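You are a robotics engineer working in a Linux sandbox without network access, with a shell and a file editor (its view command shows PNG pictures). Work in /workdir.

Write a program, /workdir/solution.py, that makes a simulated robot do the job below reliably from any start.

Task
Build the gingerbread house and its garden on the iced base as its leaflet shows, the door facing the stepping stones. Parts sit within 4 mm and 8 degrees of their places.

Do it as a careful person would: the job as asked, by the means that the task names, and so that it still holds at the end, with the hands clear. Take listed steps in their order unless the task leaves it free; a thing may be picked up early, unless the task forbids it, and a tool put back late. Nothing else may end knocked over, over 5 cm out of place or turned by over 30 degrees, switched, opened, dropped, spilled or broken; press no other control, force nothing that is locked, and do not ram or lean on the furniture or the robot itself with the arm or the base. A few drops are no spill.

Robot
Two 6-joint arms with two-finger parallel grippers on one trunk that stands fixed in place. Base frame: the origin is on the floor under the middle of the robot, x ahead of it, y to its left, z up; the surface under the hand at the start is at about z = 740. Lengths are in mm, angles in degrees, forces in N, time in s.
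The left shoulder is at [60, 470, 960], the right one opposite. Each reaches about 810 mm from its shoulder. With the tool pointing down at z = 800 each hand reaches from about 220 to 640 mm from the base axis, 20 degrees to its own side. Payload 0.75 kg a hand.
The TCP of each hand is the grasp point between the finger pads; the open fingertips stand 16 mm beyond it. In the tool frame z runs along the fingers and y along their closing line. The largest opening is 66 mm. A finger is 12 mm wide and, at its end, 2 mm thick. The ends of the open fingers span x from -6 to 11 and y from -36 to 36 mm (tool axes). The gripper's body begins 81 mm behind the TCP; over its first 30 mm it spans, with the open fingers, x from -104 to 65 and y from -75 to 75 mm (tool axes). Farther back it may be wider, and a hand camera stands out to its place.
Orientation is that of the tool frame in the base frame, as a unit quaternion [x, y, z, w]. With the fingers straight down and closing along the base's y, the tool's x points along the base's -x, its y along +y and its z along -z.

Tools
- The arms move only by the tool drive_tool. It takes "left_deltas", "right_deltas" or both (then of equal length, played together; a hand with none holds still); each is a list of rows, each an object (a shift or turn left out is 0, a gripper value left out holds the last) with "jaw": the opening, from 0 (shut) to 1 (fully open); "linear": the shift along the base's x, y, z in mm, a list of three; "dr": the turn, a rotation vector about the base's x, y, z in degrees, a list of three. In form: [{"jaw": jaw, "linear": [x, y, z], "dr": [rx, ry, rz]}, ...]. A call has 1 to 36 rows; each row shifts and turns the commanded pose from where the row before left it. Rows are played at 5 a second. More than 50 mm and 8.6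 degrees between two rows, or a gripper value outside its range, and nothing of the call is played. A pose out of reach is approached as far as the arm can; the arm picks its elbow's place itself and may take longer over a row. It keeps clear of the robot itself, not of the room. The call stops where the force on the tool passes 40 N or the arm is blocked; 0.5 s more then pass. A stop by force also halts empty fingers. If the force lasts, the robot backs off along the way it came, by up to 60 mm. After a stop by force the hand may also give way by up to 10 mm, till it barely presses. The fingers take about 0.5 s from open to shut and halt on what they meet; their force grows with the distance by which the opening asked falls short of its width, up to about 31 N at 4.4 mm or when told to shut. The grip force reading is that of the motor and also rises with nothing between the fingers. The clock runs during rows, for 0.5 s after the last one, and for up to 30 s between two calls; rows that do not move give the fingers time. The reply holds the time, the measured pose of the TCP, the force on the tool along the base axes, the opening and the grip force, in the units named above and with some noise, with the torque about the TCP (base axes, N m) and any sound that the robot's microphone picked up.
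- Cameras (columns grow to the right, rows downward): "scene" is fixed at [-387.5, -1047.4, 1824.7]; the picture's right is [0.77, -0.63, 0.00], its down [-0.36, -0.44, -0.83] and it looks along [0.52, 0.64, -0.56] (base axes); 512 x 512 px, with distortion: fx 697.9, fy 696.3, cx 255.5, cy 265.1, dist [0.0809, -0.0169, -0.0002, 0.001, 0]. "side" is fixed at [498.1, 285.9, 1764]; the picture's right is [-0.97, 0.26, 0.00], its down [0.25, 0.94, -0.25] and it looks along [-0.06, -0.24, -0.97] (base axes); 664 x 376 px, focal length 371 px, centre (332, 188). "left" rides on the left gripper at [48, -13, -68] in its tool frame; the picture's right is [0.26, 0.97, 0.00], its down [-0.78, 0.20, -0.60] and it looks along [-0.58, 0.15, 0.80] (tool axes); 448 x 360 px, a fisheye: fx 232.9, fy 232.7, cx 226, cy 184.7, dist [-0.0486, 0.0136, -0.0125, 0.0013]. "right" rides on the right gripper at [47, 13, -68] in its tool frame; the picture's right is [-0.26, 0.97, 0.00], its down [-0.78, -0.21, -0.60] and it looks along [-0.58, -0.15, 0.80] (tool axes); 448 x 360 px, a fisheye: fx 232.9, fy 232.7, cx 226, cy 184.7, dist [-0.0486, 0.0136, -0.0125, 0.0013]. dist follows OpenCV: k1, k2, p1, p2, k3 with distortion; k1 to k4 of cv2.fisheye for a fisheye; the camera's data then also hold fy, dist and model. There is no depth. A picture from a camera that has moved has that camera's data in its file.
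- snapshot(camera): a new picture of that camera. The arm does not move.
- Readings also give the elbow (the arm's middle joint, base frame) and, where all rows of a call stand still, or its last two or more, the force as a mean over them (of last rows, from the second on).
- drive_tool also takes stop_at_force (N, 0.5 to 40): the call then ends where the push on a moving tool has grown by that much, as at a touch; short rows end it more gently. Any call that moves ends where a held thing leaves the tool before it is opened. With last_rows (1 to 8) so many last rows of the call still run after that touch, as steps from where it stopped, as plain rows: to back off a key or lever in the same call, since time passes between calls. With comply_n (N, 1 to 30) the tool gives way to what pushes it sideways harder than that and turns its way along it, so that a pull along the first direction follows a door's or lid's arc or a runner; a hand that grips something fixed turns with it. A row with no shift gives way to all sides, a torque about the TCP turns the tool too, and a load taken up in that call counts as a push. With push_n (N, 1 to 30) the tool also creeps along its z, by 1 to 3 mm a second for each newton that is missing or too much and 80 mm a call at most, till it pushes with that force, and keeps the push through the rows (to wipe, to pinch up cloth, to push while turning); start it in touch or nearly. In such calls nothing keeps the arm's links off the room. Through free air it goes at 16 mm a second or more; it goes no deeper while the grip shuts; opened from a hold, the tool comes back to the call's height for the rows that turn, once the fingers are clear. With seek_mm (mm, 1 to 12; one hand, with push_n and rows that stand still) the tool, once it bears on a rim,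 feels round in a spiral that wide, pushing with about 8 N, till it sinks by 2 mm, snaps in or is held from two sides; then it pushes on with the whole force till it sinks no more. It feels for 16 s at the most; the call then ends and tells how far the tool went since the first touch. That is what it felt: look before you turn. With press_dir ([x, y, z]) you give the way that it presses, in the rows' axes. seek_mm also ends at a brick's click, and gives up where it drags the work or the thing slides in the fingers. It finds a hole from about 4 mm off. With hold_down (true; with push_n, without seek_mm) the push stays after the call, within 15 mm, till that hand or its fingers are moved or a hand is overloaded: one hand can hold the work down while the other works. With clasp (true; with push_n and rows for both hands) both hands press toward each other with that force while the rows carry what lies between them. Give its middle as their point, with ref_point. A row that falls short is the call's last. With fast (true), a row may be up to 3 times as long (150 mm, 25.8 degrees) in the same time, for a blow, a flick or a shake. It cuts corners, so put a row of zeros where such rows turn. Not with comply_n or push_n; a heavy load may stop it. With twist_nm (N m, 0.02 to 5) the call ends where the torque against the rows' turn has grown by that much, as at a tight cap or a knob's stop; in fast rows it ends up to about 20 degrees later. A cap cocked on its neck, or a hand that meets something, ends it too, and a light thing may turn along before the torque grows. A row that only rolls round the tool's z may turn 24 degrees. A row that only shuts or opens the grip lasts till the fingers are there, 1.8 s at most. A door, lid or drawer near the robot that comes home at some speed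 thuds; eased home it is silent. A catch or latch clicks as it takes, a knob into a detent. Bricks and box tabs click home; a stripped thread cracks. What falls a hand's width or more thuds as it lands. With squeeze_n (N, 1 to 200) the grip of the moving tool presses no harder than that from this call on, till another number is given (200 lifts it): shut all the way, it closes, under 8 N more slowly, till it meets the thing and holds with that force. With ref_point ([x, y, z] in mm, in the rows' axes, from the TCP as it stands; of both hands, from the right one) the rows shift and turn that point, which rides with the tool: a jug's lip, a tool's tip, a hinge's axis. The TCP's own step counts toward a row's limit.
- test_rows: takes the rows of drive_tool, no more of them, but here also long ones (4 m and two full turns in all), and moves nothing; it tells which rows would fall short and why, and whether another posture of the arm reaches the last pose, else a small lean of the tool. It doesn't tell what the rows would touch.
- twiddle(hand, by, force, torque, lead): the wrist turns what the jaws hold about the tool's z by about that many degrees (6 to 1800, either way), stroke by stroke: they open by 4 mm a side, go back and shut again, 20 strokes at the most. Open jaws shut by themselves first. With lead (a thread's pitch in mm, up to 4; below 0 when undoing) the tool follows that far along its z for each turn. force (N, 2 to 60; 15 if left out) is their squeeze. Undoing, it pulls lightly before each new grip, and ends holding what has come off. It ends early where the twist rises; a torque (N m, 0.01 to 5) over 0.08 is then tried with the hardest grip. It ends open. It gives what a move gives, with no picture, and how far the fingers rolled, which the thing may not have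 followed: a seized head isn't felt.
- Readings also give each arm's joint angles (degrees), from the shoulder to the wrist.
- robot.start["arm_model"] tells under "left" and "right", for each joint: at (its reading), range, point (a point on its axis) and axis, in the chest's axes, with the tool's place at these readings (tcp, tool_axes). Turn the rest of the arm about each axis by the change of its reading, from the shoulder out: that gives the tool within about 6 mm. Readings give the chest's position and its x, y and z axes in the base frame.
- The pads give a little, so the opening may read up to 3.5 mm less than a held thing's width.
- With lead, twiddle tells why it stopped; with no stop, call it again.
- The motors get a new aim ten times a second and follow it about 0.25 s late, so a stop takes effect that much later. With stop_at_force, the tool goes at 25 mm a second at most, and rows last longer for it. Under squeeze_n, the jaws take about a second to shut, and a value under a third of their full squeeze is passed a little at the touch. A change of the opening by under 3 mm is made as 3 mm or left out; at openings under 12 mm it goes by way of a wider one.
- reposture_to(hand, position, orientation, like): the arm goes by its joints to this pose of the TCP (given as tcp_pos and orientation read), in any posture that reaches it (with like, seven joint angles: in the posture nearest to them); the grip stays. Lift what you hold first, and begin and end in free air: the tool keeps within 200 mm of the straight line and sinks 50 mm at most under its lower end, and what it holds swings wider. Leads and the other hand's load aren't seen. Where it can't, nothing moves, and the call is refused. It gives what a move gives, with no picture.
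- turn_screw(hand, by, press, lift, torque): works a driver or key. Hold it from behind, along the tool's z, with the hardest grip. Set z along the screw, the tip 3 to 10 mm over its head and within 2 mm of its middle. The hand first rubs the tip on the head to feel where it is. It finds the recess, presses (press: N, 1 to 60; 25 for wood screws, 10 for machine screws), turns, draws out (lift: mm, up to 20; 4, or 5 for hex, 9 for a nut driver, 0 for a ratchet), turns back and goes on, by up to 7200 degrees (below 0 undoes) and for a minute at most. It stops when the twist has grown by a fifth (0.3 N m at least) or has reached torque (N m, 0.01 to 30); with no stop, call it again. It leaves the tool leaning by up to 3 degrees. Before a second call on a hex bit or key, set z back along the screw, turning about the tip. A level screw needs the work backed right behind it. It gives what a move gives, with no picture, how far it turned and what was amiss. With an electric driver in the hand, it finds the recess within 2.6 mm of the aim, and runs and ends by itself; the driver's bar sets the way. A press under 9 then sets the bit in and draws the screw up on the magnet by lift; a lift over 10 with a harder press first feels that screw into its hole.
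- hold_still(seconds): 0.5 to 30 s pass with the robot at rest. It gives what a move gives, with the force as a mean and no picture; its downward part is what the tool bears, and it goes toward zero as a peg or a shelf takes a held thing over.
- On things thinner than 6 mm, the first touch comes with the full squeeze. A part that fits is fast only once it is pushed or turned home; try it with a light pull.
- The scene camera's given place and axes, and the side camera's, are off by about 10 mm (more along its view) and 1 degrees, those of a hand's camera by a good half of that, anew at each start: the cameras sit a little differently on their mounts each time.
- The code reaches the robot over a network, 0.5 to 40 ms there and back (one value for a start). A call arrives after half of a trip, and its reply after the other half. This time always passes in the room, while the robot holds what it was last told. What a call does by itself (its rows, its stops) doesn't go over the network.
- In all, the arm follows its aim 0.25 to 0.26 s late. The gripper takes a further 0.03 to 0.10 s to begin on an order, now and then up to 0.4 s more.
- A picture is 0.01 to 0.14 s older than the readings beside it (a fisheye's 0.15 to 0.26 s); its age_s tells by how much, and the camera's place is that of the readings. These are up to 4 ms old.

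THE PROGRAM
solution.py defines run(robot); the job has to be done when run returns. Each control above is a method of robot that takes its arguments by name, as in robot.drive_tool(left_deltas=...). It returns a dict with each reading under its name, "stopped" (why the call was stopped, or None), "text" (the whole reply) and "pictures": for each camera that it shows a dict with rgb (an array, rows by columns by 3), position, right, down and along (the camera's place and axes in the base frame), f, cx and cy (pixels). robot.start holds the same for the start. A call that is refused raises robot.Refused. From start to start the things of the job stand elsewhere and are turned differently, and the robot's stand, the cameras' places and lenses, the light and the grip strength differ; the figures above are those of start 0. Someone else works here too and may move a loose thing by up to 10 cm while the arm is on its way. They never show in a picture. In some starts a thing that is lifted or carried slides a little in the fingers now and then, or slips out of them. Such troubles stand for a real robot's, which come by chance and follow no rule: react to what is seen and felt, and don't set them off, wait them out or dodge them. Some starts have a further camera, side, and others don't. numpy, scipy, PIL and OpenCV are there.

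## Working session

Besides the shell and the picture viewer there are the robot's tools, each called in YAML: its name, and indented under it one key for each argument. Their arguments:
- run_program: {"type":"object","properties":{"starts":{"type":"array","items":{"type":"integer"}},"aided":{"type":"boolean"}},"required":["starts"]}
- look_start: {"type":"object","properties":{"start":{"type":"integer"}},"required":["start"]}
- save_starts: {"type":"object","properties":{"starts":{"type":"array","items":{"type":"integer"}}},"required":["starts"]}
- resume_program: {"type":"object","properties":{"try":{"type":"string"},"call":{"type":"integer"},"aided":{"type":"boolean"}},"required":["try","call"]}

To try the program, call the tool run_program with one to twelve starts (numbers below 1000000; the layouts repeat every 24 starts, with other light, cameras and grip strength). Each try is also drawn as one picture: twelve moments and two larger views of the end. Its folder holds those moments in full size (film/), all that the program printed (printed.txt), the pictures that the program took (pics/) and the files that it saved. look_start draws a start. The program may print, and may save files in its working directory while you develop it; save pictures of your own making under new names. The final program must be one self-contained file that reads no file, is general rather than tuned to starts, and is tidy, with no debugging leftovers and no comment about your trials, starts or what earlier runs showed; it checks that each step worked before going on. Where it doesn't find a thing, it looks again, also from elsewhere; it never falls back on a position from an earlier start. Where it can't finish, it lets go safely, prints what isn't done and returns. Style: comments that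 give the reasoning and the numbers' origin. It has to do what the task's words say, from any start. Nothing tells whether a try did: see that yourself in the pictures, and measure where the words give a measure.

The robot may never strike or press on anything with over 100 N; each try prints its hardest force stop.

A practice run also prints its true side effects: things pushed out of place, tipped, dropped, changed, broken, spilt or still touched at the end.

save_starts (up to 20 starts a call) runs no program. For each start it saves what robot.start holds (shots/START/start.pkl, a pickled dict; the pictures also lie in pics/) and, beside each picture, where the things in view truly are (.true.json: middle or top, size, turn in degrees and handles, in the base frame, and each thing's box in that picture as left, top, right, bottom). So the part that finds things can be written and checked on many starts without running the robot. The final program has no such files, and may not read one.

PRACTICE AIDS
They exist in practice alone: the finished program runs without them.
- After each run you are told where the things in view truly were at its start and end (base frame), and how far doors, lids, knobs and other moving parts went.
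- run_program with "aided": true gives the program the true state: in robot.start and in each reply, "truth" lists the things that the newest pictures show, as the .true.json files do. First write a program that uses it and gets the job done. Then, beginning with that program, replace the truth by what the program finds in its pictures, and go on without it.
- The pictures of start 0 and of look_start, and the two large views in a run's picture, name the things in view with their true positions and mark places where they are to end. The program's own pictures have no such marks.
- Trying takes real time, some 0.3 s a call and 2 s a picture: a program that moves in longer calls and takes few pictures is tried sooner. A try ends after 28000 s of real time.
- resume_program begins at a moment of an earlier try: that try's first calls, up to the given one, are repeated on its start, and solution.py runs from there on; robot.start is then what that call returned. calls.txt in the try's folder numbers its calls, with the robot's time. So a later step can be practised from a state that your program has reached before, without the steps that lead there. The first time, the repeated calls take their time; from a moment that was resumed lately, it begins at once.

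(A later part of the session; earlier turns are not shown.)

```bash
cd /workdir; cat src/h_calibrate.py src/i_survey.py; cat tmp/lg5.py
```

```text
# ---------------------------------------------------------------------------------------------
# Calibration on the iced base
# ---------------------------------------------------------------------------------------------

class Calibration:
    """Finds each arm's joint offsets and camera mount from many views of the base.

    The task gives the tool as 2 to 6 degrees off its readings and a hand camera as some
    millimetres and half a degree off its mount; DOUBT shares that out over the twelve unknowns.
    """
    DOUBT = np.array([1.2, 0.5, 0.5, 2.5, 1.5, 2.5, 4.0, 4.0, 8.0, 0.6, 0.6, 0.6])
    SCATTER = np.array([0.3, 0.3, 0.3, 0.06, 0.06, 0.06])   # of a pose, due to the readings

    def __init__(self, arms):
        self.arms, self.sightings, self.values = arms, [], np.zeros(25)
        self.moves = [0]   # the sightings before which the base has been moved

    def add(self, arm, view, fit):
        """Take in one fit of the base, update the arms and return the base's pose."""
        weights = np.linalg.cholesky(np.linalg.inv(
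            np.linalg.inv(fit.information + 1e-3 * np.eye(6)) + np.diag(self.SCATTER ** 2))).T
        self.sightings.append((self.arms.index(arm), arm.reading, weights, fit.pose,
                               inverse(fit.pose) @ view.pose))
        worst, result = self.solve(self.moves)
        if worst > 6:   # someone has moved the base: find out when
            splits = [self.moves + [k] for k in range(self.moves[-1] + 1, len(self.sightings))]
            for moves in splits:
                trial = self.solve(moves)[1]
                if trial.cost < result.cost - 15:
                    result, self.moves = trial, moves
        self.values = result.x[:25]
        for each, values in zip(self.arms, self.values[:24].reshape(2, 12)):
            each.zero, each.mount = values[:6], each.given_mount @ nudge(values[6:])
        return flat(*result.x[-3:], TABLE + self.values[24])

    def base_moved(self):
        self.moves = sorted({*self.moves, len(self.sightings)})

    def solve(self, moves):
        side, readings, weights, rough, seen = (np.array(a) for a in zip(*self.sightings))
        stay = np.searchsorted(moves, np.arange(len(side)), 'right') - 1

        def errors(values):
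            cameras = np.zeros((len(side), 4, 4))
            for k, (arm, own) in enumerate(zip(self.arms, values[:24].reshape(2, 12))):
                cameras[side == k] = (arm.forward(readings[side == k] + own[:6])
                                      @ arm.given_mount @ nudge(own[6:]))
            places = flat(*values[25:].reshape(-1, 3)[stay].T, TABLE + values[24])
            off = seen @ inverse(cameras) @ places
            turns = np.degrees(off[:, [2, 0, 1], [1, 2, 0]] - off[:, [1, 2, 0], [2, 0, 1]]) / 2
            misfit = np.einsum('nij,nj->ni', weights, np.c_[off[:, :3, 3], turns])
            return np.r_[values[:25] / np.r_[self.DOUBT, self.DOUBT, 1.0], misfit.ravel()]

        first = np.c_[rough[moves, :2, 3], yaw_of(rough[moves])]
        result = least_squares(errors, np.r_[self.values, first.ravel()], method='lm')
        return np.abs(result.fun).max(), result


# ---------------------------------------------------------------------------------------------
# Finding things
# ---------------------------------------------------------------------------------------------

def upright(kind, pose):
    """Whether this is a plate that stands in a slot."""
    return kind in PLATES and pose[2, 2] > 0.8


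def misfit(thing, pose):
    """How far a part is from a pose: mm at its middle, and degrees. A round part may spin."""
    angle = norm(difference(thing.pose, pose)[3:])
    if SOLIDS[thing.kind][0].thick is None:
        angle = angle_between(thing.pose[:3, 2], pose[:3, 2])
    return norm(thing.centre - apply(pose, thing.middle)), angle


class Surveyor(Bench):
    """The bench, with the means to find out what stands where."""
    # Points to look at so that the pictures cover all of the table that the arms can reach.
    LOOKOUTS = [(500, -40), (290, -40), (660, -130), (660, -360), (470, -230), (480, -420),
                (280, -330), (280, 180), (430, 290), (610, 270)]

    def __init__(self, robot):
        super().__init__(robot)
        self.calibration = Calibration(self.arms)
        self.missing = []   # the parts whose place is not known
        self.overviews = 0

    def base_in(self, view):
        """The base's pose in one view, free in all six ways: the camera's own errors go in too."""
        others = self.standing(self.base) + [arm.load for arm in self.arms if arm.load]
        if self.base:
            fit = Fit('base', self.base.pose, [view], [4, 4, 3, 1, 1, 1.5], others)
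            if fit.match > 0.75 and fit.count > 60:
                return fit
        fits = [Fit('base', pose, [view], [8, 8, 12, 4, 4, 2])
                for pose in sweep('base', flat(0, 0, 0), [view])]
        fits = [fit for fit in fits if fit.match > 0.7 and fit.count > 90]
        return max(fits, key=lambda fit: fit.match * fit.count, default=None)

    def calibrate(self, rounds):
        """Look at the base from postures as unlike each other as may be."""
        for arm in self.arms:
            seen, lookouts = [], itertools.cycle([(520, -30), (480, 90), (520, -130), (360, 0)])

            def unlike(ways, q):
                apart = [norm((q - earlier) * [1.5, 1.5, 1, 1, 1, 0.5]) for earlier in seen]
                steep = angle_between(ways, Z)
                return np.maximum(steep - 35, 0) / 4 - (np.min(apart, 0) / 12 if seen else 0)

            fit = self.base
            for _ in range(rounds + 5):
                spot = np.r_[self.base.centre[:2] if fit else next(lookouts), TABLE + BASE_TOP + 1]
                view = self.look(spot, [arm], (215, 260, 340) if fit else (300, 380), unlike)
                fit = self.base_in(view)
                if fit:
                    seen.append(arm.q)
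                    self.place_base(self.calibration.add(arm, view, fit))
                    self.weigh_colours(arm, view, fit)
                if len(seen) == rounds:
                    break
            else:
                raise Trouble('the iced base was not found')

    def weigh_colours(self, arm, view, fit):
        """The icing is white: it tells the camera's colour cast."""
        x, y = grid(span(-120, 120, 12), span(-84, 84, 12))
        points = apply(fit.pose, np.c_[x, y, 0 * x + BASE_TOP])
        pixels = view.project(points[view.shows(points, self.standing(self.base))])
        rgb = sample(view.rgb, pixels[None])[0]
        rgb = rgb[(rgb.max(1) < 250) & (rgb[:, 2] > np.median(rgb[:, 2]) - 15)]
        if len(rgb) > 20:
            self.balance[arm] = (self.balance[arm] + np.median(rgb[:, 1:2] / rgb, axis=0)) / 2

    def place_base(self, pose):
        if not self.base:
            self.base = Thing('base', pose)
            self.things.append(self.base)
        for thing in self.things:
            if thing.seat is not None:
                thing.pose = pose @ thing.seat
        self.base.pose = pose

    def fit(self, kind, guess, views, but=(), loose=1.0):
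        """Fit a thing that rests on something: it slides and turns more than it tips or rises."""
        pivot, spread = shift(*Thing(kind, guess).centre), [3, 3, 1, 1.5, 1.5, 3]
        if upright(kind, guess):
            pivot, spread = guess, [3, 1, 0.7, 3, 1, 1.5]
        elif kind == 'lollipop':
            pivot, spread = shift(*guess[:3, 3]), [3, 3, 2, 6, 6, 6]
        elif kind not in RESTS:
            spread = [3, 3, 0.2, 0.03, 0.03, 2]
        others = [thing for thing in self.things if thing not in but]
        return Fit(kind, guess, views, loose * np.array(spread), others, pivot)

    def survey(self):
        """Find the kit's holders and all its parts."""
        self.things, self.missing = [self.base], [kind for kind, _ in PARTS]
        views = self.overview()
        guesses = flat(*grid(span(730, 930, 4), span(-150, 250, 4)), 0)   # it faces the robot
        self.things.append(self.best_fit(
            'leaflet', guesses[[agreements('leaflet', guesses, views, 3).argmax()]], views).thing)
        self.find_rack(views)
        self.far_end, self.left_end = np.inf, self.rack.centre[1] + 125
        guesses = sweep('block', flat(0, 0, 0), views, self.things, 3, self.resting_on(False, 30))
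        self.things.append(self.best_fit('block', guesses, views).thing)
        self.right_end = self.things[-1].centre[1] - 115   # the table ends soon after the block
        self.find_missing(views)
        self.floor = TABLE

    def overview(self):
        """Pictures of the whole table, each time from other places."""
        offset = 45 * bool(self.overviews) * turn(2, 137.5 * self.overviews)[:3, 0]
        views, self.overviews = [], self.overviews + 1
        for spot in self.LOOKOUTS:
            with contextlib.suppress(Trouble):
                views.append(self.look([*spot, TABLE + 20] + offset, distances=(260, 300, 340)))
        return views

    def best_fit(self, kind, guesses, views, but=(), least=0.25):
        fits = [self.fit(kind, guess, views, but) for guess in guesses]
        if not fits or max(fit.match for fit in fits) < least:
            raise Trouble(f'the {kind} was not found')
        return max(fits, key=lambda fit: fit.match)

    def find_rack(self, views):
        """Find the rack and its plates.

        Adds slanting views to the list: from above, a plate in the rack is a mere line.
        """
        rough = self.best_fit('rack', sweep('rack', flat(0, 0, 0), views, self.things, 1), views,
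                              least=0).pose
        rough = rough @ turn(2, 180 * (rough[0, 0] < 0))
        views += [self.look(apply(rough, [x, 0, 50]), distances=(200, 240, 280),
                            wish=from_side(Z - lean * rough[:3, 0], 0.4))
                  for x, lean in ((-110, 1.1), (-60, 0.6), (20, 0.6), (100, 0.6))]
        # One slot looks like the next, so only the rack's ends tell where its middle is, and it
        # takes the plates to tell which parts of it are in sight.
        guesses, known = rough @ shift(span(-82, 82, 41)), len(self.things)
        self.rack = self.best_fit('rack', guesses, views[-4:]).thing
        self.things.append(self.rack)
        self.find_racked(views)
        slots = np.array([thing.pose[:3, 3] for thing in self.things[known + 1:]]).reshape(-1, 3)
        holding = (np.abs(apply(inverse(guesses), slots)[..., 0]) < 135).all(1)
        self.rack.pose = self.best_fit('rack', guesses[holding], views[-4:], [self.rack]).pose
        self.find_racked(views)

    def find_missing(self, views):
        self.find_racked(views)
        for x, lean in ((100, -0.5), (-100, -0.8), (0, 0.5), (100, 0.5)):   # plates hide each other
            if set(self.missing) & set(PLATES):
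                with contextlib.suppress(Trouble):
                    way = np.sign(self.rack.pose[0, 0]) * self.rack.pose[:3, 0]
                    spots = self.rack.centre + x * way + np.outer((-30, 0, 30), Y) + 55 * Z
                    views = views + [self.look(spots, wish=from_side(Z + lean * way, 0.3))]
                    self.find_racked(views[-1:])
        for kind in sorted(self.missing, key=lambda kind: kind == 'stem'):   # the faintest is last
            with contextlib.suppress(Trouble):
                self.things.append(Thing(kind, self.search(kind, views)))
                self.missing.remove(kind)

    def resting_on(self, holder, margin=4.0):
        """Tells where something can lie: on the bare table, or else on a holder's bare top."""
        things = self.standing()

        def allowed(ground):
            low, high = (ground * [1, 1, 0] + (TABLE + height) * Z for height in (3, 24))
            if holder:
                taken = [t.distance(high, margin) < margin for t in things if t.kind in RESTS]
                return ~np.any(taken, axis=0) & np.any(
                    [t.distance(low, 0.1) <= 0 for t in things if t.kind in HOLDERS], axis=0)
            return np.all([t.distance(low, margin) >= margin for t in things]
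                          + [ground[..., 1] < self.left_end], axis=0)
        return allowed

    def find_racked(self, views):
        """Look for the missing plates in the rack's slots, in the views that face each slot best."""
        fits = []
        for slot in RACK_SLOTS:
            line = apply(self.rack.pose, np.c_[[slot] * 9, span(-88, 88, 22), [45] * 9])

            def worth(view):
                ways = view.eye - line
                facing = np.minimum(np.abs(unit(ways) @ self.rack.pose[:3, 0]), 0.55)
                return view.shows(line, self.things) @ (facing / norm(ways) ** 2)

            best = sorted(views, key=worth)[-4:]
            for kind in sorted(set(self.missing) & set(PLATES)):
                room = 96 - SOLIDS[kind][0].size[0]
                places, leans = grid(span(-room, room, 2), (-9, 0, 9))
                poses = self.rack.pose @ flat(slot, places, 90, 5) @ turn(0, leans)
                scores = agreements(kind, poses, best, 2)
                while scores.max() > 2.4 * len(best):
                    peak = scores.argmax()
                    scores[np.abs(places - places[peak]) < (100 - room) * 0.6] = 0
                    fits.append(self.fit(kind, poses[peak], best))
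        # A third of the samples find some edge by chance; what counts is how many more do.
        for fit in sorted(fits, key=lambda fit: (0.35 - fit.match) * fit.count):
            if (fit.thing.kind in self.missing and self.plausible(fit.thing)
                    and fit.match > (0.35 if len(views) > 1 else 0.55) and fit.count > 25):
                self.missing.remove(fit.thing.kind)
                self.things.append(fit.thing)

    def lying(self, kind, views):
        """Batches of poses at which a part may lie, the likeliest ways of lying first."""
        for holder in (True, False) if kind in ('cap', 'candy stick') else (False, True):
            level, allowed = TABLE + 19 * holder, self.resting_on(holder)
            for rest in RESTS[kind][::-1 if kind == 'stem' else 1]:
                yield sweep(kind, raised(rest, level), views, self.things, 4, allowed)
            if kind == 'lollipop':   # over an edge or leaning in the block's hole: go by its ball
                for height, lean in [(BALL_RADIUS, 75)] + [(30, 25)] * holder:
                    for ball in sweep(kind, shift(z=level + height), views, self.things, 1,
                                      allowed):
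                        yield ball @ turn(2, span(0, 340, 20)) @ turn(0, lean)
        yield [self.base.pose @ seat for each, seat in PARTS if each == kind]
        yield sweep(kind, raised(RESTS[kind][0], TABLE + 19), views, self.things, 4)

    def search(self, kind, views):
        """The pose of a part of this kind that is not among the known things."""
        def nearest(spot):
            return [view for view in sorted(views, key=lambda view: norm(view.eye - spot))
                    if view.shows(spot[None])[0]][:3]

        batches = ([self.fit(kind, guess, nearest(Thing(kind, guess).centre)) for guess in batch]
                   for batch in self.lying(kind, views))
        for fits in batches:
            fits = [fit for fit in fits if fit.match > 0.3 and self.plausible(fit.thing)]
            for fit in sorted(fits, key=lambda fit: -fit.match)[:2]:
                fit = self.confirm(fit)
                if fit:
                    return fit.pose
        raise Trouble(f'a {kind} was not found')

    def plausible(self, part):
        """Whether a part can be there: it rests on something, and passes through nothing."""
        core = apply(part.pose, PART_BALLS[part.kind][:, :3])
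        skin = apply(part.pose, np.vstack(list(EDGES[part.kind].values()))[:, :3])
        rests = np.min([skin[:, 2] - TABLE] + [thing.distance(skin) for thing in self.things]) < 6
        return rests and all(thing.distance(part.centre[None])[0] > 0 if thing.kind in HOLDERS
                             else (thing.distance(core) < 2).mean() < 0.2 for thing in self.things)

    def refit(self, kind, guess, views, but=(), looseness=(1, 3, 6)):
        """Fit a part that may have shifted or tipped: ever more loosely till it matches well.

        A plate slides along its slot, and leans in it by up to 12 degrees, or by twice that if it
        was knocked. A loose fit may slide along the line of sight, so it has to match clearly better.
        """
        best, steps = (-1, None), [shift()]
        if upright(kind, guess):
            steps += [*turn(0, [-8, 8, -18, 18]), *shift([-10, 10, -20, 20])]
        for loose in looseness:
            for step in steps if loose == looseness[0] else steps[:1]:
                fit = self.fit(kind, guess @ step, views, but, loose)
                if loose > 1:
                    fit = self.fit(kind, fit.pose, views, but, 1.5)
                score = fit.match * (fit.count > 12) - 0.025 * (loose - 1)
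                score -= norm(difference(shift(), step)) / 400
                best = max(best, (score, fit), key=lambda pair: pair[0])
                if score > 0.72:
                    break
            if best[0] > (0.45 if len(steps) > 1 else 0.7):
                break
        return best[1]

    def examine(self, thing, enough):
        """Fit a part in a close look. One picture hardly tells distance, so a part that is not
        quite as thought gets a second, from aside. A standing stem is a mere disc from above.
        """
        def first(ways, _):
            return 0.1 * np.abs(angle_between(ways, Z) - 28 * (thing.kind == 'stem'))

        def aside(ways, q):
            apart = angle_between(ways, views[0].eye - thing.centre)
            return 0.15 * np.abs(apart - 45) + first(ways, q) / 3

        spots, views = apply(thing.pose, PART_BALLS[thing.kind][:, :3]), []
        for wish in (across(thing.pose, 1.0) if upright(thing.kind, thing.pose) else first, aside):
            views.append(self.look(spots, wish=wish, but=[thing]))
            fit = self.refit(thing.kind, thing.pose, views, [thing])
            if fit.match > enough and misfit(thing, fit.pose)[0] < 3.5:
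                break
        return fit

    def confirm(self, fit):
        """Bear a fit out by close looks."""
        try:
            fit = self.examine(fit.thing, 0.8)
        except Trouble:
            return None
        sure = fit.match > (0.64 if fit.thing.kind == 'stem' else 0.5) and fit.count > 20
        if fit.thing.kind == 'cap':   # only the dark hole in its underside tells which way up it is
            view, ring = fit.views[0], apply(turn(2, span(0, 315, 45)), 8 * X)
            red = sample(view.rgb, view.project(fit.thing.centre + 7 * Z + [0 * ring, ring]))[..., 0]
            sure &= (red[0, 0] < 0.6 * np.median(red[1])) == (fit.pose[2, 2] < 0)
        return fit if sure and self.plausible(fit.thing) else None
from lg import *
def gauge(ld,views,others,tool):
    pivot=tool.copy(); pivot[:3,3]=ld.pose[:3,3]; fits=[]
    for r in (3,8,18):
        f=Fit('lollipop',ld.pose,views,[1.5,1,1.5,r,r,r],others,pivot,HELD_LOLLIPOP)
        if r>3:
            p2=pivot.copy(); p2[:3,3]=f.pose[:3,3]; f=Fit('lollipop',f.pose,views,[1,1,1,3,3,3],others,p2,HELD_LOLLIPOP)
        fits.append(f)
    return fits
if __name__=='__main__':
  ims=[]
  for r,a,b in [x.split(':') for x in sys.argv[1:]]:
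    V,L=load('028_start'+r); print(r)
    for g in groups(V,'lollipop'):
        if not int(a)<=g[0]<=int(b): continue
        views,ld,base,others,tool=setup(V,g); own=min(views,key=lambda v:norm(v.eye-ld.centre)); txt=''
        for vs in (views,[own]):
            fits=gauge(ld,vs,others,tool); f=max(fits,key=lambda f:f.weakest-.05*fits.index(f))
            txt+=' | %s tip %s lean %.0f'%(' '.join('%.2f'%x.weakest for x in fits),apply(inverse(base.pose)@f.pose,-BALL*Z).round(1),angle_between(f.pose[:3,2],Z))
            if vs is views:
                for v in views: ims.append(label(crop(v,draw(v,[f.thing],others,3),apply(f.pose,-30*Z),3,140),v.d['arm']+str(V.index(v))))
        print(g[0],txt)
  sheet(ims[:20],5)
```

```bash
cd /workdir; cat src/c_shapes.py; grep -n "^def \|^class \|^[A-Z_, ]* = " src/a_maths.py src/b_kin.py; cat tmp/e16.py tmp/s1.py tmp/ed.py
```

```text
# ---------------------------------------------------------------------------------------------
# The kit's shapes, measured on close-up pictures of its parts
# ---------------------------------------------------------------------------------------------

class Solid:
    """An outline in x and z, either `thick` along y or else spun about z; its origin is `at`."""
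    CELL, RIM = 0.5, 60.0   # the distance map's cell size and how far it extends past the outline

    def __init__(self, half, thick=None, at=(0, 0, 0)):
        half = np.array(half, float)
        self.half, self.thick, self.at = half, thick, np.array(at, float)
        self.outline = np.vstack([half, [p * [-1, 1] for p in half[::-1] if p[0] > 0]])
        self.low, high = self.outline.min(0) - self.RIM, self.outline.max(0) + self.RIM
        inside = np.zeros(np.ceil((high - self.low) / self.CELL).astype(int)[::-1], np.uint8)
        corners = np.round((self.outline - self.low) / self.CELL * 16).astype(np.int32)
        cv2.fillPoly(inside, [corners], 1, shift=4)
        outward, inward = (cv2.distanceTransform(m, cv2.DIST_L2, 5) for m in (1 - inside, inside))
        self.map = (outward - np.maximum(inward - 1, 0)) * self.CELL
        width, bottom, top = half[:, 0].max(), half[:, 1].min(), half[:, 1].max()
        self.centre = self.at + (bottom + top) / 2 * Z
        self.size = np.array([width, thick / 2 if thick else width, (top - bottom) / 2])

    def planar(self, x, z):
        """Distance from the outline, negative inside; never more than about RIM."""
        rows, columns = self.map.shape
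        i = np.clip((z - self.low[1]) / self.CELL + 0.5, 0, rows - 1).astype(np.intp)
        j = np.clip((x - self.low[0]) / self.CELL + 0.5, 0, columns - 1).astype(np.intp)
        return self.map[i, j]

    def distance(self, p):
        p = p - self.at
        if self.thick is None:
            return self.planar(np.hypot(p[..., 0], p[..., 1]), p[..., 2])
        a, b = self.planar(p[..., 0], p[..., 2]), np.abs(p[..., 1]) - self.thick / 2
        return np.hypot(np.maximum(a, 0), np.maximum(b, 0)) + np.minimum(np.maximum(a, b), 0)


def box(x, y, z, at=(0, 0, 0)):
    return Solid([(x / 2, 0), (x / 2, z)], y, at)


# Each kind is a list of solids in one frame: z up, the origin in the middle of its underside
# (a lollipop's in its ball, the candy stick's halfway along).
BALL, BALL_RADIUS = 52.0, 11.25   # a lollipop's ball: height of its middle over the stick's end
KNOB = -6 * X
SOLIDS = {
    'wall': [Solid([(54, 0), (54, 60), (45.6, 60), (44.1, 57), (44.1, 32), (35.9, 32), (35.9, 57),
                    (34.4, 60)], 7)],
    'window gable': [Solid([(36.4, 0), (37.9, 3), (37.9, 23.3), (46.1, 23.3), (46.1, 3), (47.6, 0),
                            (55.5, 0), (55.5, 20), (59.5, 34), (66.7, 42), (62.8, 45.8),
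                            (56, 42.6), (0, 90)], 7)],
    'footed tree': [Solid([(15, 0), (15, 9), (26, 9), (15.5, 31), (20.3, 31), (11, 49.5),
                           (15, 49.5), (7.2, 67), (5.1, 67), (3.6, 64), (3.6, 38)], 6)],
    'pointed tree': [Solid([(3.6, 29.5), (3.6, 3), (5.1, 0), (26, 0), (15.5, 22), (20.3, 22),
                            (11, 40.5), (15, 40.5), (0, 74)], 6)],
    'fence': [Solid([(25, 0), (25, 32), (19.35, 38), (13.7, 32), (13.7, 21), (5.65, 21),
                     (5.65, 32), (0, 38)], 6)],
    # A roof's plate, the pad under it that fits between the gables, and the meringue on top.
    'roof': [box(73, 120, 6.7, 1.8 * Z), box(50, 69, 1.8),
             Solid([(9.4, 8), (9.6, 20), (6.6, 25.3), (0, 31)], at=KNOB)],
    'candy stick': [Solid([(4.5, -55), (4.5, 55)])],
    'lollipop': [Solid([(1.2, -BALL), (2.3, 1.5 - BALL)] + [
        (BALL_RADIUS * np.sin(a), -BALL_RADIUS * np.cos(a)) for a in np.linspace(0.2, np.pi, 16)])],
    'stem': [Solid([(2.6, 0), (4, 2), (4, 14), (9, 14), (9.3, 19), (6.5, 36), (4, 36), (4, 42),
                    (2.4, 44)])],
    'cap': [Solid([(13.4, 0), (14.8, 2.8), (13.9, 8), (9.3, 15.3)])],
    'base': [box(268, 200, 2), box(256, 188, 18)],
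    'rack': [box(277, 198, 16)],
    'block': [box(80, 190, 20)],
    'leaflet': [Solid([(125, 0), (0, 270)], 420)],   # an A3 card that leans back on its stand
}
SOLIDS['door gable'] = [Solid([(0, 39), (6.3, 37.3), (10.8, 32.8), (12.5, 26.5), (12.5, 0)]
                              + [tuple(p) for p in SOLIDS['window gable'][0].half], 7)]
PLATES = ('wall', 'window gable', 'door gable', 'footed tree', 'pointed tree', 'fence')
HOLDERS = ('base', 'rack', 'block')

# The base: x toward the trees, -y toward the fences. Its slots (x, y, size in x and y) and holes
# (x, y, radius) leave a part some 0.6 mm of play to each side.
BASE_TOP, SLOT_DEPTH, HOLE_DEPTH = 18.0, 9.0, 14.0
SLOTS = [(-77, 28, 8.2, 109.3), (7, 28, 8.2, 109.3), (90, 57, 31.3, 7.2), (90, -18, 31.3, 7.2),
         (-95, -81, 51.3, 7.2), (30, -81, 51.3, 7.2), (92, -81, 51.3, 7.2)]
HOLES = [(-85, -52, 2.8), (2, -52, 2.8), (43, -47, 4.4)]
STONES = [(-35, -30, 6.1), (-39, -46, 6.1), (-32, -62, 6.1), (-35, -80, 6.1)]
SUNK, PLANTED = BASE_TOP - SLOT_DEPTH, BASE_TOP - HOLE_DEPTH
PITCH = 40.2   # of the gables' slopes
# A roof lies on the slopes with its eave in the gables' hooks, scallops hanging down.
ROOF_SEAT = shift(56, 0, BASE_TOP + 42.6) @ turn(1, PITCH) @ shift(-35.7, 0, -1.8)

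# The leaflet, picture by picture: what goes where on the base. The order within a picture is free.
LEAFLET = [
    [('wall', flat(x, 28, 90, SUNK)) for x in (-77, 7)],
    [('window gable', flat(-35, 68, 0, BASE_TOP)), ('door gable', flat(-35, -12, 0, BASE_TOP))],
    [('roof', flat(-35, 28, yaw, 0) @ ROOF_SEAT) for yaw in (0, 180)],
    [('candy stick', shift(-35, 28, BASE_TOP + 100) @ turn(0, 90))],
    [('footed tree', flat(90, y, 0, SUNK)) for y in (57, -18)],
    [('pointed tree', flat(90, y, 90, BASE_TOP)) for y in (57, -18)],
    [('stem', shift(43, -47, PLANTED))]
    + [('lollipop', shift(x, -52, PLANTED + BALL)) for x in (-85, 2)],
    [('cap', shift(43, -47, PLANTED + 36))],
    [('fence', flat(x, -81, 0, SUNK)) for x in (-95, 30, 92)],
]
PARTS = sum(LEAFLET, [])
# No finger fits into the groove between the roofs, so the candy stick's seat is where it is let go.
FALL = {'candy stick': 4.8}   # from there to where it comes to rest

# The ways in which a loose part lies on a level top, as its pose over that top; steadiest first.
RESTS = {kind: [shift(z=SOLIDS[kind][0].thick / 2) @ turn(0, 90)] for kind in PLATES}
RESTS.update({'roof': [shift()], 'candy stick': [shift(z=4.5) @ turn(0, 90)],
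              'lollipop': [shift(z=BALL_RADIUS) @ turn(0, 79.8)],
              'stem': [shift(z=9.2) @ turn(0, 99.4) @ shift(z=-19), shift()],
              'cap': [shift(), shift(z=15.3) @ turn(0, 180)]})


class Thing:
    """Something on the table or in a hand."""

    def __init__(self, kind, pose):
        self.kind, self.pose = kind, pose
        self.seat = None   # once built in: its pose on the base
        self.lost = False   # it is not at its pose any more
        solids = SOLIDS[kind]
        low = np.min([solid.centre - solid.size for solid in solids], axis=0)
        high = np.max([solid.centre + solid.size for solid in solids], axis=0)
        self.middle, self.size = (low + high) / 2, (high - low) / 2

    @property
    def centre(self):
        return apply(self.pose, self.middle)

    def distance(self, points, within=55.0):
        """From the surface, negative inside; past `within` the bounding box stands in for it."""
        local = (points - self.pose[:3, 3]) @ self.pose[:3, :3]
        out = norm(np.maximum(np.abs(local - self.middle) - self.size, 0))
        near = out < within
        out[near] = np.min([solid.distance(local[near]) for solid in SOLIDS[self.kind]], axis=0)
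        return out


# ---------------------------------------------------------------------------------------------
# The hand as a cloud of balls (x, y, z, radius in the tool frame)
# ---------------------------------------------------------------------------------------------

TIP_X, TIP_Z, TIP_HALF = 3.3, 15.5, 5.4   # middle and half width of a fingertip's edge


def finger_balls():
    """A finger is a wedge that widens by 0.3 and thickens by 0.36 mm for each mm from its tip."""
    balls = []
    for depth in (1, 3, 6, 10, 14, 19, 25, 32, 40, 50, 60, 72, 85):
        grown = min(depth, 68)
        radius, half = 1 + 0.14 * grown, TIP_HALF + 0.3 * grown
        for x in np.linspace(radius - half, half - radius, 4):
            balls.append((TIP_X - 0.03 * grown + x, 0.08 * grown + radius, TIP_Z - depth, radius))
    return np.array(balls)


FINGER = finger_balls()
BODY = np.array([(0, y, -97, 21) for y in span(-57, 57, 19)]                     # rail
                + [(0, 0, z, 34) for z in (-125, -160, -195)]                    # motor, wrist
                + [(-45, 0, -122, 20), (-80, -6, -116, 26), (-80, 6, -116, 26)]  # housing
                + [(50, y, -73, 14) for y in (-13, 13)] + [(35, 0, -95, 16)])    # camera


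HAND_BALLS = np.vstack([FINGER, FINGER * [1, -1, 1, 1], BODY])
OPEN = 66.0   # the largest opening


def hand_balls(gap):
    """The balls at one opening, or at each of many."""
    sides = np.repeat([0.5, -0.5, 0], [len(FINGER), len(FINGER), len(BODY)])
    return HAND_BALLS + np.multiply.outer(gap, np.outer(sides, [0, 1, 0, 0]))


def carried(pose, balls):
    points = apply(pose, balls[..., :3])
    return np.concatenate([points, np.broadcast_to(balls[..., 3:], points.shape[:-1] + (1,))], -1)


def part_balls(solid):
    """Balls along a solid's rim, or along its axis if it is round."""
    if solid.thick is None:
        heights = np.linspace(solid.half[0, 1], solid.half[-1, 1], 14)[1:-1]
        return np.c_[0 * heights, 0 * heights, heights, np.interp(heights, *solid.half.T[::-1])]
    points, normals = along(np.vstack([solid.outline, solid.outline[:1]]), 14)
    radius = min(solid.size)
    if solid.size[2] == radius:   # a slab that lies flat
        x, y = grid(*(np.linspace(radius - s, s - radius, 6) for s in solid.size[:2]))
        return np.c_[x, y, 0 * x + radius, 0 * x + radius]
    return np.insert(points - radius * normals, [1, 2], [0, radius], axis=1)


def along(corners, step):
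    """Points along an open, anticlockwise 2D polyline, each with its outward normal."""
    points, normals = [], []
    for a, b in zip(corners[:-1], corners[1:]):
        count = max(1, round(norm(b - a) / step))
        points += [a + (b - a) * (k + 0.5) / count for k in range(count)]
        normals += [unit(b - a)[::-1] * [1, -1]] * count
    return np.array(points), np.array(normals)


FOREARM_BALLS = np.array([(0, 0, z, 38.0) for z in span(0, 300, 37.5)])
PART_BALLS = {kind: np.vstack([part_balls(solid) + [*solid.at, 0] for solid in solids])
              for kind, solids in SOLIDS.items()}
src/a_maths.py:14:TABLE = 740.0   # height of the table top, from the task
src/a_maths.py:15:X, Y, Z = np.eye(3)
src/a_maths.py:18:class Trouble(Exception):
src/a_maths.py:26:def shift(x=0.0, y=0.0, z=0.0):
src/a_maths.py:33:def turn(axis, angle):
src/a_maths.py:44:def flat(x, y, yaw, z=TABLE):
src/a_maths.py:48:def inverse(pose):
src/a_maths.py:55:def apply(pose, points):
src/a_maths.py:63:def nudge(step):
src/a_maths.py:70:def difference(a, b):
src/a_maths.py:76:def apart(a, b):
src/a_maths.py:81:def moved(pose, step):
src/a_maths.py:90:def raised(pose, height):
src/a_maths.py:94:def norm(v):
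src/a_maths.py:98:def unit(v):
src/a_maths.py:102:def angle_between(a, b):
src/a_maths.py:106:def heading(v):
src/a_maths.py:110:def yaw_of(pose):
src/a_maths.py:114:def wrap(angle):
src/a_maths.py:118:def grid(*axes):
src/a_maths.py:123:def span(low, high, step):
src/a_maths.py:127:def aim(bearing, tilt=0.0, roll=0.0):
src/b_kin.py:7:UPPER_ARM = np.array([59.55, 0.0, 300.0])
src/b_kin.py:8:FOREARM, HAND = 300.0, 199.74
src/b_kin.py:11:JOINT_LOW = np.array([-100.0, -75.0, 14.0, -150.0, 7.0, -168.0])
src/b_kin.py:12:JOINT_HIGH = np.array([170.0, 69.4, 170.0, 150.0, 120.0, 168.0])
src/b_kin.py:15:class Chain:
def trace(cls,name,show=lambda s,a,r:''):
    @wrap_method(cls,name)
    def _(f,s,*a,**k):
        try: r=f(s,*a,**k)
        except Trouble as e:
            if not hasattr(e,'told'): e.told=1; say(name,'TROUBLE',e,[(x.name,x.lineno) for x in traceback.extract_tb(e.__traceback__) if x.name not in('_','<lambda>')])
            raise
        t=show(s,a,r)
        if t is not None: say(name,t)
        return r
def tinfo(t): return '%s %s'%(t.kind,t.centre.round())
trace(Handler,'pick',lambda s,a,r:'%s %s %s tilt %.0f gap %.1f slack %.0f'%(r,tinfo(a[0]),a[1].name,angle_between(a[1].pose[:3,2],-Z),a[1].gap,a[1].slack(a[1].pose)))
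trace(Handler,'hand_over',lambda s,a,r:'%s'%s.other(a[0]).pose[:3,3].round()); trace(Handler,'put_down',lambda s,a,r:a[1][:3,3].round()); trace(Handler,'drag',lambda s,a,r:'%s %s'%(tinfo(a[0]),a[1]))
trace(Builder,'find_holder',lambda s,a,r:'%s %.0f'%(tinfo(a[0]),yaw_of(a[0].pose)))
LASTFIT=[]
@wrap_method(Fit,'__init__')
def _(f,s,*a,**k): f(s,*a,**k); LASTFIT.append(s); del LASTFIT[:-12]
def finfo(f): return 'm%.2f n%d %s'%(f.match,f.count,f.step.round(1))
@wrap_method(Handler,'gauge')
def _(f,s,arm,views):
    LASTFIT.clear(); r=f(s,arm,views); b=max(LASTFIT,key=lambda x:x.match-.03*LASTFIT.index(x))
    say('  gauge v%d'%len(views),'try%d'%LASTFIT.index(b),finfo(b),('AT %s'%difference(np.eye(4),inverse(s.base.pose@LOW[0])@arm.load.pose).round(1)) if LOW else ''); return r
trace(Handler,'sight_base',lambda s,a,r:None if min(f.match for f in LASTFIT[-1-len(a[0]):])>.7 and max(norm(f.step[:3]) for f in LASTFIT[-1-len(a[0]):])<2 else ' | '.join('m%.2f n%d %s'%(f.match,f.count,f.step[:3].round(1)) for f in LASTFIT[-1-len(a[0]):]))
trace(Builder,'inspect',lambda s,a,r:tinfo(a[0])+finfo(LASTFIT[-1]))
trace(Builder,'verify',lambda s,a,r:('SEATED ' if a[0].seat is not None else 'UNSEATED ')+tinfo(a[0])+finfo(LASTFIT[-1]))
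trace(Builder,'review',lambda s,a,r:'done')
def after(b): pass
trace(Builder,'follow',lambda s,a,r:tinfo(a[0])+finfo(LASTFIT[-1]))
trace(Builder,'take_stock',lambda s,a,r:'missing %s'%s.missing)
trace(Builder,'prepare',lambda s,a,r:'missing %s %s'%(s.missing,[tinfo(t) for t in s.things if t.kind not in PLATES]))
trace(Builder,'step',lambda s,a,r:None)
@wrap_method(Handler,'close_on')
def _(f,s,arm,thing,grasp,width):
    say('  pregrasp',finfo(LASTFIT[-1]))
    try: f(s,arm,thing,grasp,width)
    finally: say('  closed %.1f/%.0f force %.1f'%(arm.gap,width,NOW['last'][arm.name+'_grip_force']),difference(np.eye(4),inverse(thing.pose@grasp)@arm.pose).round(1))
LOW=[]
@wrap_method(Handler,'lower')
def _(f,s,arm,seat,*a):
    LOW.append(seat); say('lower',arm.load.kind,arm.name,'tilt %.0f slack %.0f'%(angle_between(arm.pose[:3,2],-Z),arm.slack(arm.pose))); B[:]=[s]
    try: return f(s,arm,seat,*a)
    finally: LOW.clear()
B=[]
@wrap_method(Arm,'glide')
def _(f,s,goal,*a,**k):
    f(s,goal,*a,**k)
    if LOW:
        P=inverse(B[0].base.pose@LOW[0]); say('    aim',(P@goal@s.hold)[:3,3].round(1),'err',difference(P@goal@s.hold,P@s.load.pose).round(1))
@wrap_method(Surveyor,'confirm')
def _(f,s,fit):
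    r=f(s,fit); say('confirm',fit.thing.kind,fit.thing.centre.round(),round(fit.match,2),bool(r),finfo(LASTFIT[-1]),len(LASTFIT[-1].views)); return r
SKIP=[]; LIMIT=[1e9]; MAXSET=[99]
@wrap_method(Planner,'todo')
def _(f,s): return [p for p in f(s) if p[0] not in SKIP]
@wrap_method(Builder,'step')
def _(f,s):
    if NOW['t']>LIMIT[0] or s.setbacks>MAXSET[0]: raise TimeoutError('time')
    pickle.dump(dict(views=VIEWS,moves=MOVES),open('log.pkl','wb'))
    try: return f(s)
    except Trouble: raise
    except Exception: say(traceback.format_exc()); raise
def layout(robot):
    b=[t for t in robot.start['truth'] if 'base' in t['name']][0]['centre']
    return min(BASES,key=lambda k:norm(np.array(BASES[k])-b[:2]))
HOUSE=['wall','window gable','door gable','roof','candy stick']; GARDEN=[k for k in RESTS if k not in HOUSE]
def run(robot):
    setup(robot); b=Builder(Spy(robot))
    try: b.work(); b.wind_up(); after(b); say('TODO',[k for k,_ in b.todo()])
    except Exception: say(traceback.format_exc()); b.snap(b.arms[0])
    finish()
BASES={0: (505, 56), 1: (556, 67), 2: (472, 41), 3: (449, 77), 4: (506, 42), 5: (544, 73), 6: (509, 30), 7: (552, -20), 8: (552, -70), 9: (447, -7), 10: (509, -70), 11: (556, -12), 12: (566, 28), 13: (527, -49), 14: (538, 37), 15: (531, -86), 16: (632, -109), 17: (537, 42), 18: (535, -165), 19: (536, -48), 20: (538, -41), 21: (538, 41), 22: (539, 89), 23: (563, -21)}
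def setup(robot):
    LIMIT[0]=3200; MAXSET[0]=2
def sub(p,a,b,n=1):
    p='/workdir/src/'+p; s=open(p).read(); assert a in s,(p,a); open(p,'w').write(s.replace(a,b) if n==0 else s.replace(a,b,n))
def between(p,a,b,new):
    "replace from the start of a up to the start of b (b=None: to the end)"
    p='/workdir/src/'+p; s=open(p).read(); i=s.index(a); j=len(s) if b is None else s.index(b,i+1); open(p,'w').write(s[:i]+new+s[j:])
```

```bash
cd /workdir; cat tmp/dbg.py; cat tmp/st.py tmp/nt.sh tmp/all.sh; head -c 2500 tmp/lg.py
```

```text
# ---- development only ----
import pickle, time, traceback, os
np.set_printoptions(precision=2,suppress=True,linewidth=170)
NOTE=open('note.txt','w'); T0=time.time(); VIEWS=[]; MOVES=[]; NOW={'t':0,'calls':0,'wait':0}
def say(*a): print('[%4.0f %4.0f %3d]'%(time.time()-T0,NOW['t'],len(VIEWS)),*a,file=NOTE,flush=True)
class Spy:
    def __init__(s,r): s.r=r; s.start=r.start; s.Refused=r.Refused
    def __getattr__(s,n):
        def f(**kw):
            t=time.time()
            try: r=getattr(s.r,n)(**kw)
            except s.Refused as e: say('REFUSED',n,str(e)[:110]); raise
            NOW['wait']+=time.time()-t; NOW['calls']+=1; NOW['t']=r.get('t',NOW['t']); NOW['last']=r
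            if r.get('stopped'): say('STOP',r['stopped'])
            return r
        return f
def wrap_method(cls,name):
    def deco(g):
        f=getattr(cls,name); setattr(cls,name,lambda s,*a,**k:g(f,s,*a,**k))
    return deco
@wrap_method(Bench,'snap')
def _(f,s,arm):
    v=f(s,arm); v.index=len(VIEWS); r=NOW['last']; p=r['pictures'][arm.name]
    VIEWS.append(dict(pic={**p,'rgb':cv2.imencode('.png',p['rgb'])[1]},pose=v.pose,hands=v.hands,balance=v.balance,arm=arm.name,reading=arm.reading,zero=arm.zero,mount=arm.mount,truth=r.get('truth'),
        things=[(t.kind,t.pose.copy(),t.seat is not None,any(a.load is t for a in s.arms)) for t in s.things],call=NOW['calls'],t=NOW['t']))
    return v
@wrap_method(Arm,'follow')
def _(f,s,path,*a,**k):
    q0=s.q; f(s,path,*a,**k); MOVES.append((s.name,q0,path[-1],s.q,s.trim.copy(),np.diff(np.vstack([q0,path]),axis=0)[-1],len(path)))
def finish():
    pickle.dump(dict(views=VIEWS,moves=MOVES),open('log.pkl','wb')); say('end; waited %.0f cpu %.0f calls %d'%(NOW['wait'],time.process_time(),NOW['calls']))
"state(V,i): a Builder on a kinematic stand-in, as things stood at view i"
from sv import *
import lib as S
class Rb:
    class Refused(Exception): pass
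    def __init__(s,k): s.start=pickle.load(open(f'/workdir/shots/{k%24}/start.pkl','rb'))
def state(V,i,k=0):
    b=S.Builder(Rb(k)); d=V[i].d
    for arm in b.arms:
        w=[v for v in V[:i+2] if v.d['arm']==arm.name][-1].d if arm.name!=d['arm'] else d
        arm.reading,arm.zero,arm.mount=w['reading'],w['zero'],w['mount']; arm.gap=w.get('gap',66)
        def go(path,gap=None,free=True,arm=arm):
            arm.reading=path[-1]-arm.zero; arm.gap=arm.gap if gap is None else gap
            if arm.load: arm.load.pose=arm.pose@arm.hold
        arm.follow=go; arm.anchor=lambda:None
    for kind,p,seated,held in d['things']:
        t=S.Thing(kind,p); b.things.append(t)
        if kind=='base': b.base=t
        if kind=='rack': b.rack=t; b.left_end=355
        if kind=='block': b.right_end=t.centre[1]-115
        if seated:
            t.seat=inverse(b.base.pose)@p
        if held:
            arm=min(b.arms,key=lambda a:norm(a.pose[:3,3]-t.centre)); arm.load=t; arm.hold=inverse(arm.pose)@p; arm.grasp=inverse(arm.hold)
            arm.width={'lollipop':23,'roof':19,'stem':18,'cap':28.5,'candy stick':9}.get(kind,6.5); arm.gap=arm.width-2
    r0=[t for t in next(v for v in V if any(t[0]=='rack' for t in v.d['things']) and any(t[0]=='block' for t in v.d['things'])).d['things'] if t[0]=='rack'][0]
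    b.rack_place=S.Thing('rack',r0[1]); b.left_end=b.rack_place.centre[1]+125; b.floor,b.far_end=TABLE,np.inf; b.arranged=True
    return b
#!/bin/bash
# nt.sh RUN_startK from to : condensed note
grep -v '\]     aim' /workdir/runs/$1/note.txt | awk -v a=${2:-0} -v b=${3:-9999} '{l=$0; sub(/^\[ */,"",l); split(l,f,/[ \]]+/); if(f[3]>=a&&f[3]<=b) print}' | sed -E 's/^\[ *[0-9]+ +([0-9]+) +([0-9]+)\]/\1 v\2/; s/ +/ /g; s/\[ /[/g; s/ \]/]/g; s/\.( |\])/\1/g' | cut -c1-${W:-170}
#!/bin/bash
cd /workdir/tmp; export OMP_NUM_THREADS=1 OPENBLAS_NUM_THREADS=1
python3 fake2.py 0 1 2 3 4 5 6 7 8 9 10 11 > f1.txt 2>&1 &
python3 fake2.py 12 13 14 15 16 17 18 19 20 21 22 23 > f2.txt 2>&1; wait
"offline lollipop gauges"
from sv import *
import sys
def groups(V,kind):
    i=0
    while i<len(V):
        held=[t for t in V[i].d['things'] if t[3] and t[0]==kind]
        if held:
            j=i+1
            if j<len(V) and V[j].d['t']-V[i].d['t']<1.6 and V[j].d['arm']!=V[i].d['arm']: j+=1
            yield list(range(i,j)); i=j
        else: i+=1
def setup(V,g):
    d=V[g[-1]].d; T=[(Thing(a,p),h) for a,p,_,h in d['things']]
    load=[t for t,h in T if h][0]; base=[t for t,h in T if t.kind=='base'][0]; others=[t for t,h in T if not h]
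    views=[V[i] for i in g]
    for v in views:
        f=Fit('base',base.pose,[v],[1.5,1.5,.7,.15,.15,.5],[t for t,h in T if t is not base])
        if f.count>30: v.pose=base.pose@inverse(f.pose)@v.pose
    own=min(views,key=lambda v:norm(v.eye-load.centre)); tool=own.d['pose']@inverse(own.d['mount'])
    return views,load,base,others,tool
if __name__=='__main__':
    V,L=load(sys.argv[1]); ims=[]
    for g in groups(V,'lollipop'):
        if not int(sys.argv[2])<=g[0]<=int(sys.argv[3]): continue
        views,ld,base,others,tool=setup(V,g); out=[]
        pivot=tool.copy(); pivot[:3,3]=ld.pose[:3,3]; fits=[]
        for loose in (1,2):
            f=Fit('lollipop',ld.pose,views,np.array([2,1,2,3*loose,4*loose,3*loose]),others,pivot); fits.append(f)
            out.append('m%.2f n%d %s'%(f.match,f.count,f.step.round(1)))
        f=max(fits,key=lambda f:f.match-.04*fits.index(f))
        tip=apply(inverse(base.pose)@f.pose,-BALL*Z); print(g,fits.index(f),out[fits.index(f)],'tip',tip.round(1),'lean %.0f'%angle_between(f.pose[:3,2],Z),'doubt',f.doubt.round(1))
        for v in views: ims.append(label(crop(v,draw(v,[f.thing],others,3),f.thing.centre,3,140),v.d['arm']+str(V.index(v))))
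    sheet(ims[:20],5)
```

```bash
cd /workdir; W=150 tmp/nt.sh 028_start108 0 9999 | awk 'NR>95' | grep -v gauge | head -70; W=150 tmp/nt.sh 028_start108 0 9999 | wc -l
```

```text
1106 v154 lower roof right tilt 23 slack 22
1116 v156 sight_base m0.91 n144 [-0 0.3 -0] | m0.00 n4 [-1.2 0.4 1] | m0.90 n140 [0.1 -0 -0.2]
1123 v158 verify SEATED roof [371 84 835]m0.89 n311 [0.9 -0.2 -0.4 0.1 -0.1 -0]
1129 v159 inspect candy stick [511 -226 763]m0.81 n138 [0.3 -0.3 0.9 1 0.3 0.2]
1136 v160 pregrasp m0.79 n129 [-0.4 -0.1 0.6 -1.1 -0.1 -0.1]
1147 v160 closed 8.3/9 force 5.0 [1 0.6 -0.1 -0.1 -0 -0]
1150 v161 pick True candy stick [512 -225 790] right tilt 1 gap 8.3 slack 27
1169 v164 lower candy stick right tilt 15 slack 24
1187 v168 verify SEATED candy stick [368 47 859]m0.74 n226 [0.4 0.8 -1.3 0.1 0.7 -0.1]
1198 v170 inspect footed tree [414 250 779]m0.72 n142 [-0.1 -0.2 1.1 8.1 0.7 1.1]
1207 v171 pregrasp m0.44 n70 [-8.6 2.3 0.4 0 -0.3 0.1]
1216 v171 closed 4.2/6 force 28.7 [0.5 -0.2 -0.3 0 0.2 0.1]
1219 v172 pick True footed tree [414 250 800] left tilt 22 gap 4.2 slack 41
1249 v175 pregrasp m0.66 n116 [-1.5 0.4 1 -0.6 2.9 -0.8]
1259 v175 closed 2.8/6 force 32.8 [2.2 -0.3 1.2 -0.1 0.3 -0.2]
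1264 v175 hand_over [504 66 899]
1278 v177 pregrasp m0.56 n128 [0.8 -0 -1.1 1.2 -0.4 2.2]
1288 v177 closed 2.2/6 force 32.8 [-0.8 -1 -0.4 0 0 0.7]
1293 v177 hand_over [361 -147 912]
1318 v180 pregrasp m0.61 n113 [2.4 -0.2 -8.9 -2.3 5.9 0.3]
1329 v180 closed 2.2/6 force 32.9 [0.8 -0.4 0.4 -0 0.1 -0.2]
1334 v180 hand_over [328 146 917]
1350 v182 pregrasp m0.46 n130 [1.3 -0.1 0.5 0.3 -1.7 1]
1359 v182 closed 2.2/6 force 32.9 [-1.4 -0.9 0.3 0.2 -0 0.6]
1364 v182 hand_over [360 -148 914]
1391 v185 pregrasp m0.46 n112 [3.9 -0.1 -4.7 -2.3 2.9 0.3]
1401 v185 closed 2.2/6 force 33.0 [0.7 -0.8 -0.8 -0.1 -0.1 0.1]
1406 v185 hand_over [330 147 916]
1422 v187 pregrasp m0.46 n130 [0.6 -0.4 -0.2 2.2 1.1 2.8]
1435 v187 closed 2.3/6 force 33.4 [0.7 -1.1 0.9 0.2 0.4 0.6]
1440 v187 hand_over [360 -149 909]
1454 v190 lower footed tree left tilt 20 slack 3
1468 v194 lower footed tree left tilt 21 slack 2
1479 v198 lower footed tree left tilt 21 slack 1
1514 v204 pregrasp m0.61 n114 [-1.3 -0.1 1.3 -3.1 1.8 -1.1]
1523 v204 closed 2.3/6 force 33.7 [1.3 -1 -0.4 0.1 -0.1 -0.2]
1528 v204 hand_over [490 55 919]
1543 v206 pregrasp m0.47 n128 [0.5 -0.4 -0.4 1.9 -0.8 2.4]
1555 v206 closed 2.2/6 force 32.7 [0.4 -1.1 0.5 0.1 0.2 0.7]
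1560 v206 hand_over [358 -148 910]
1576 v208 pregrasp m0.52 n46 [0.5 0.3 -0.9 -2.3 -0.7 -1]
1588 v208 closed 2.2/6 force 33.2 [-0.1 0.5 1.8 0.2 0.2 -0]
1593 v208 hand_over [333 142 925]
1609 v210 pregrasp m0.46 n131 [-1.7 1.4 0.6 0.5 5.3 0.1]
1618 v210 closed 2.2/6 force 32.9 [-0.5 -1.2 0.4 0.1 -0.1 0.4]
1623 v210 hand_over [284 -147 911]
1650 v213 pregrasp m0.63 n111 [1.4 0.2 -1.9 -2.5 5 -0.5]
1661 v213 closed 2.0/6 force 33.0 [-0.4 -0 -0.9 0.1 -0.2 0.2]
1666 v213 hand_over [504 64 897]
1680 v215 pregrasp m0.59 n126 [3.4 -0.6 0.5 1.7 -1.2 3.7]
1691 v215 closed 2.2/6 force 33.4 [-1.2 -1.2 0.8 0.1 -0.2 0.8]
1696 v215 hand_over [363 -149 913]
1722 v218 pregrasp m0.59 n114 [3.3 -0 -2 -2.7 6.9 0.6]
1732 v218 closed 2.2/6 force 33.5 [-0.8 -0.5 0.3 -0.1 -0.3 0.1]
1736 v218 hand_over [328 147 915]
1753 v220 pregrasp m0.56 n130 [2.5 -0.3 -1.4 2.1 -0.5 2.8]
1763 v220 closed 2.2/6 force 33.1 [1.1 -0.8 0.7 0.2 0.1 0.4]
1768 v220 hand_over [360 -148 914]
1787 v223 pregrasp m0.47 n102 [3.4 -1.5 -1.9 0.5 4.4 0.6]
1797 v223 closed 2.0/6 force 33.3 [-0.2 1.5 0.1 -0.1 0 -0]
1802 v223 hand_over [328 147 918]
1818 v225 pregrasp m0.50 n129 [1.4 -0.5 -0.4 2.5 0.1 2.5]
1831 v225 closed 2.2/6 force 32.8 [-1.2 -1 0.4 0.1 -0 0.7]
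1836 v225 hand_over [362 -148 912]
1862 v228 pregrasp m0.59 n114 [0.8 -0.4 -8.2 -2.8 6.6 0.4]
1872 v228 closed 2.2/6 force 32.8 [0.5 -0.2 0.6 -0 -0.1 0.4]
1878 v228 hand_over [327 146 916]
1894 v230 pregrasp m0.50 n127 [2.2 -0.5 -0.3 0.5 -1.5 1.7]
1905 v230 closed 2.2/6 force 33.3 [1.7 -0.7 0.3 0.1 0.1 1.1]
1910 v230 hand_over [361 -150 910]
212
```

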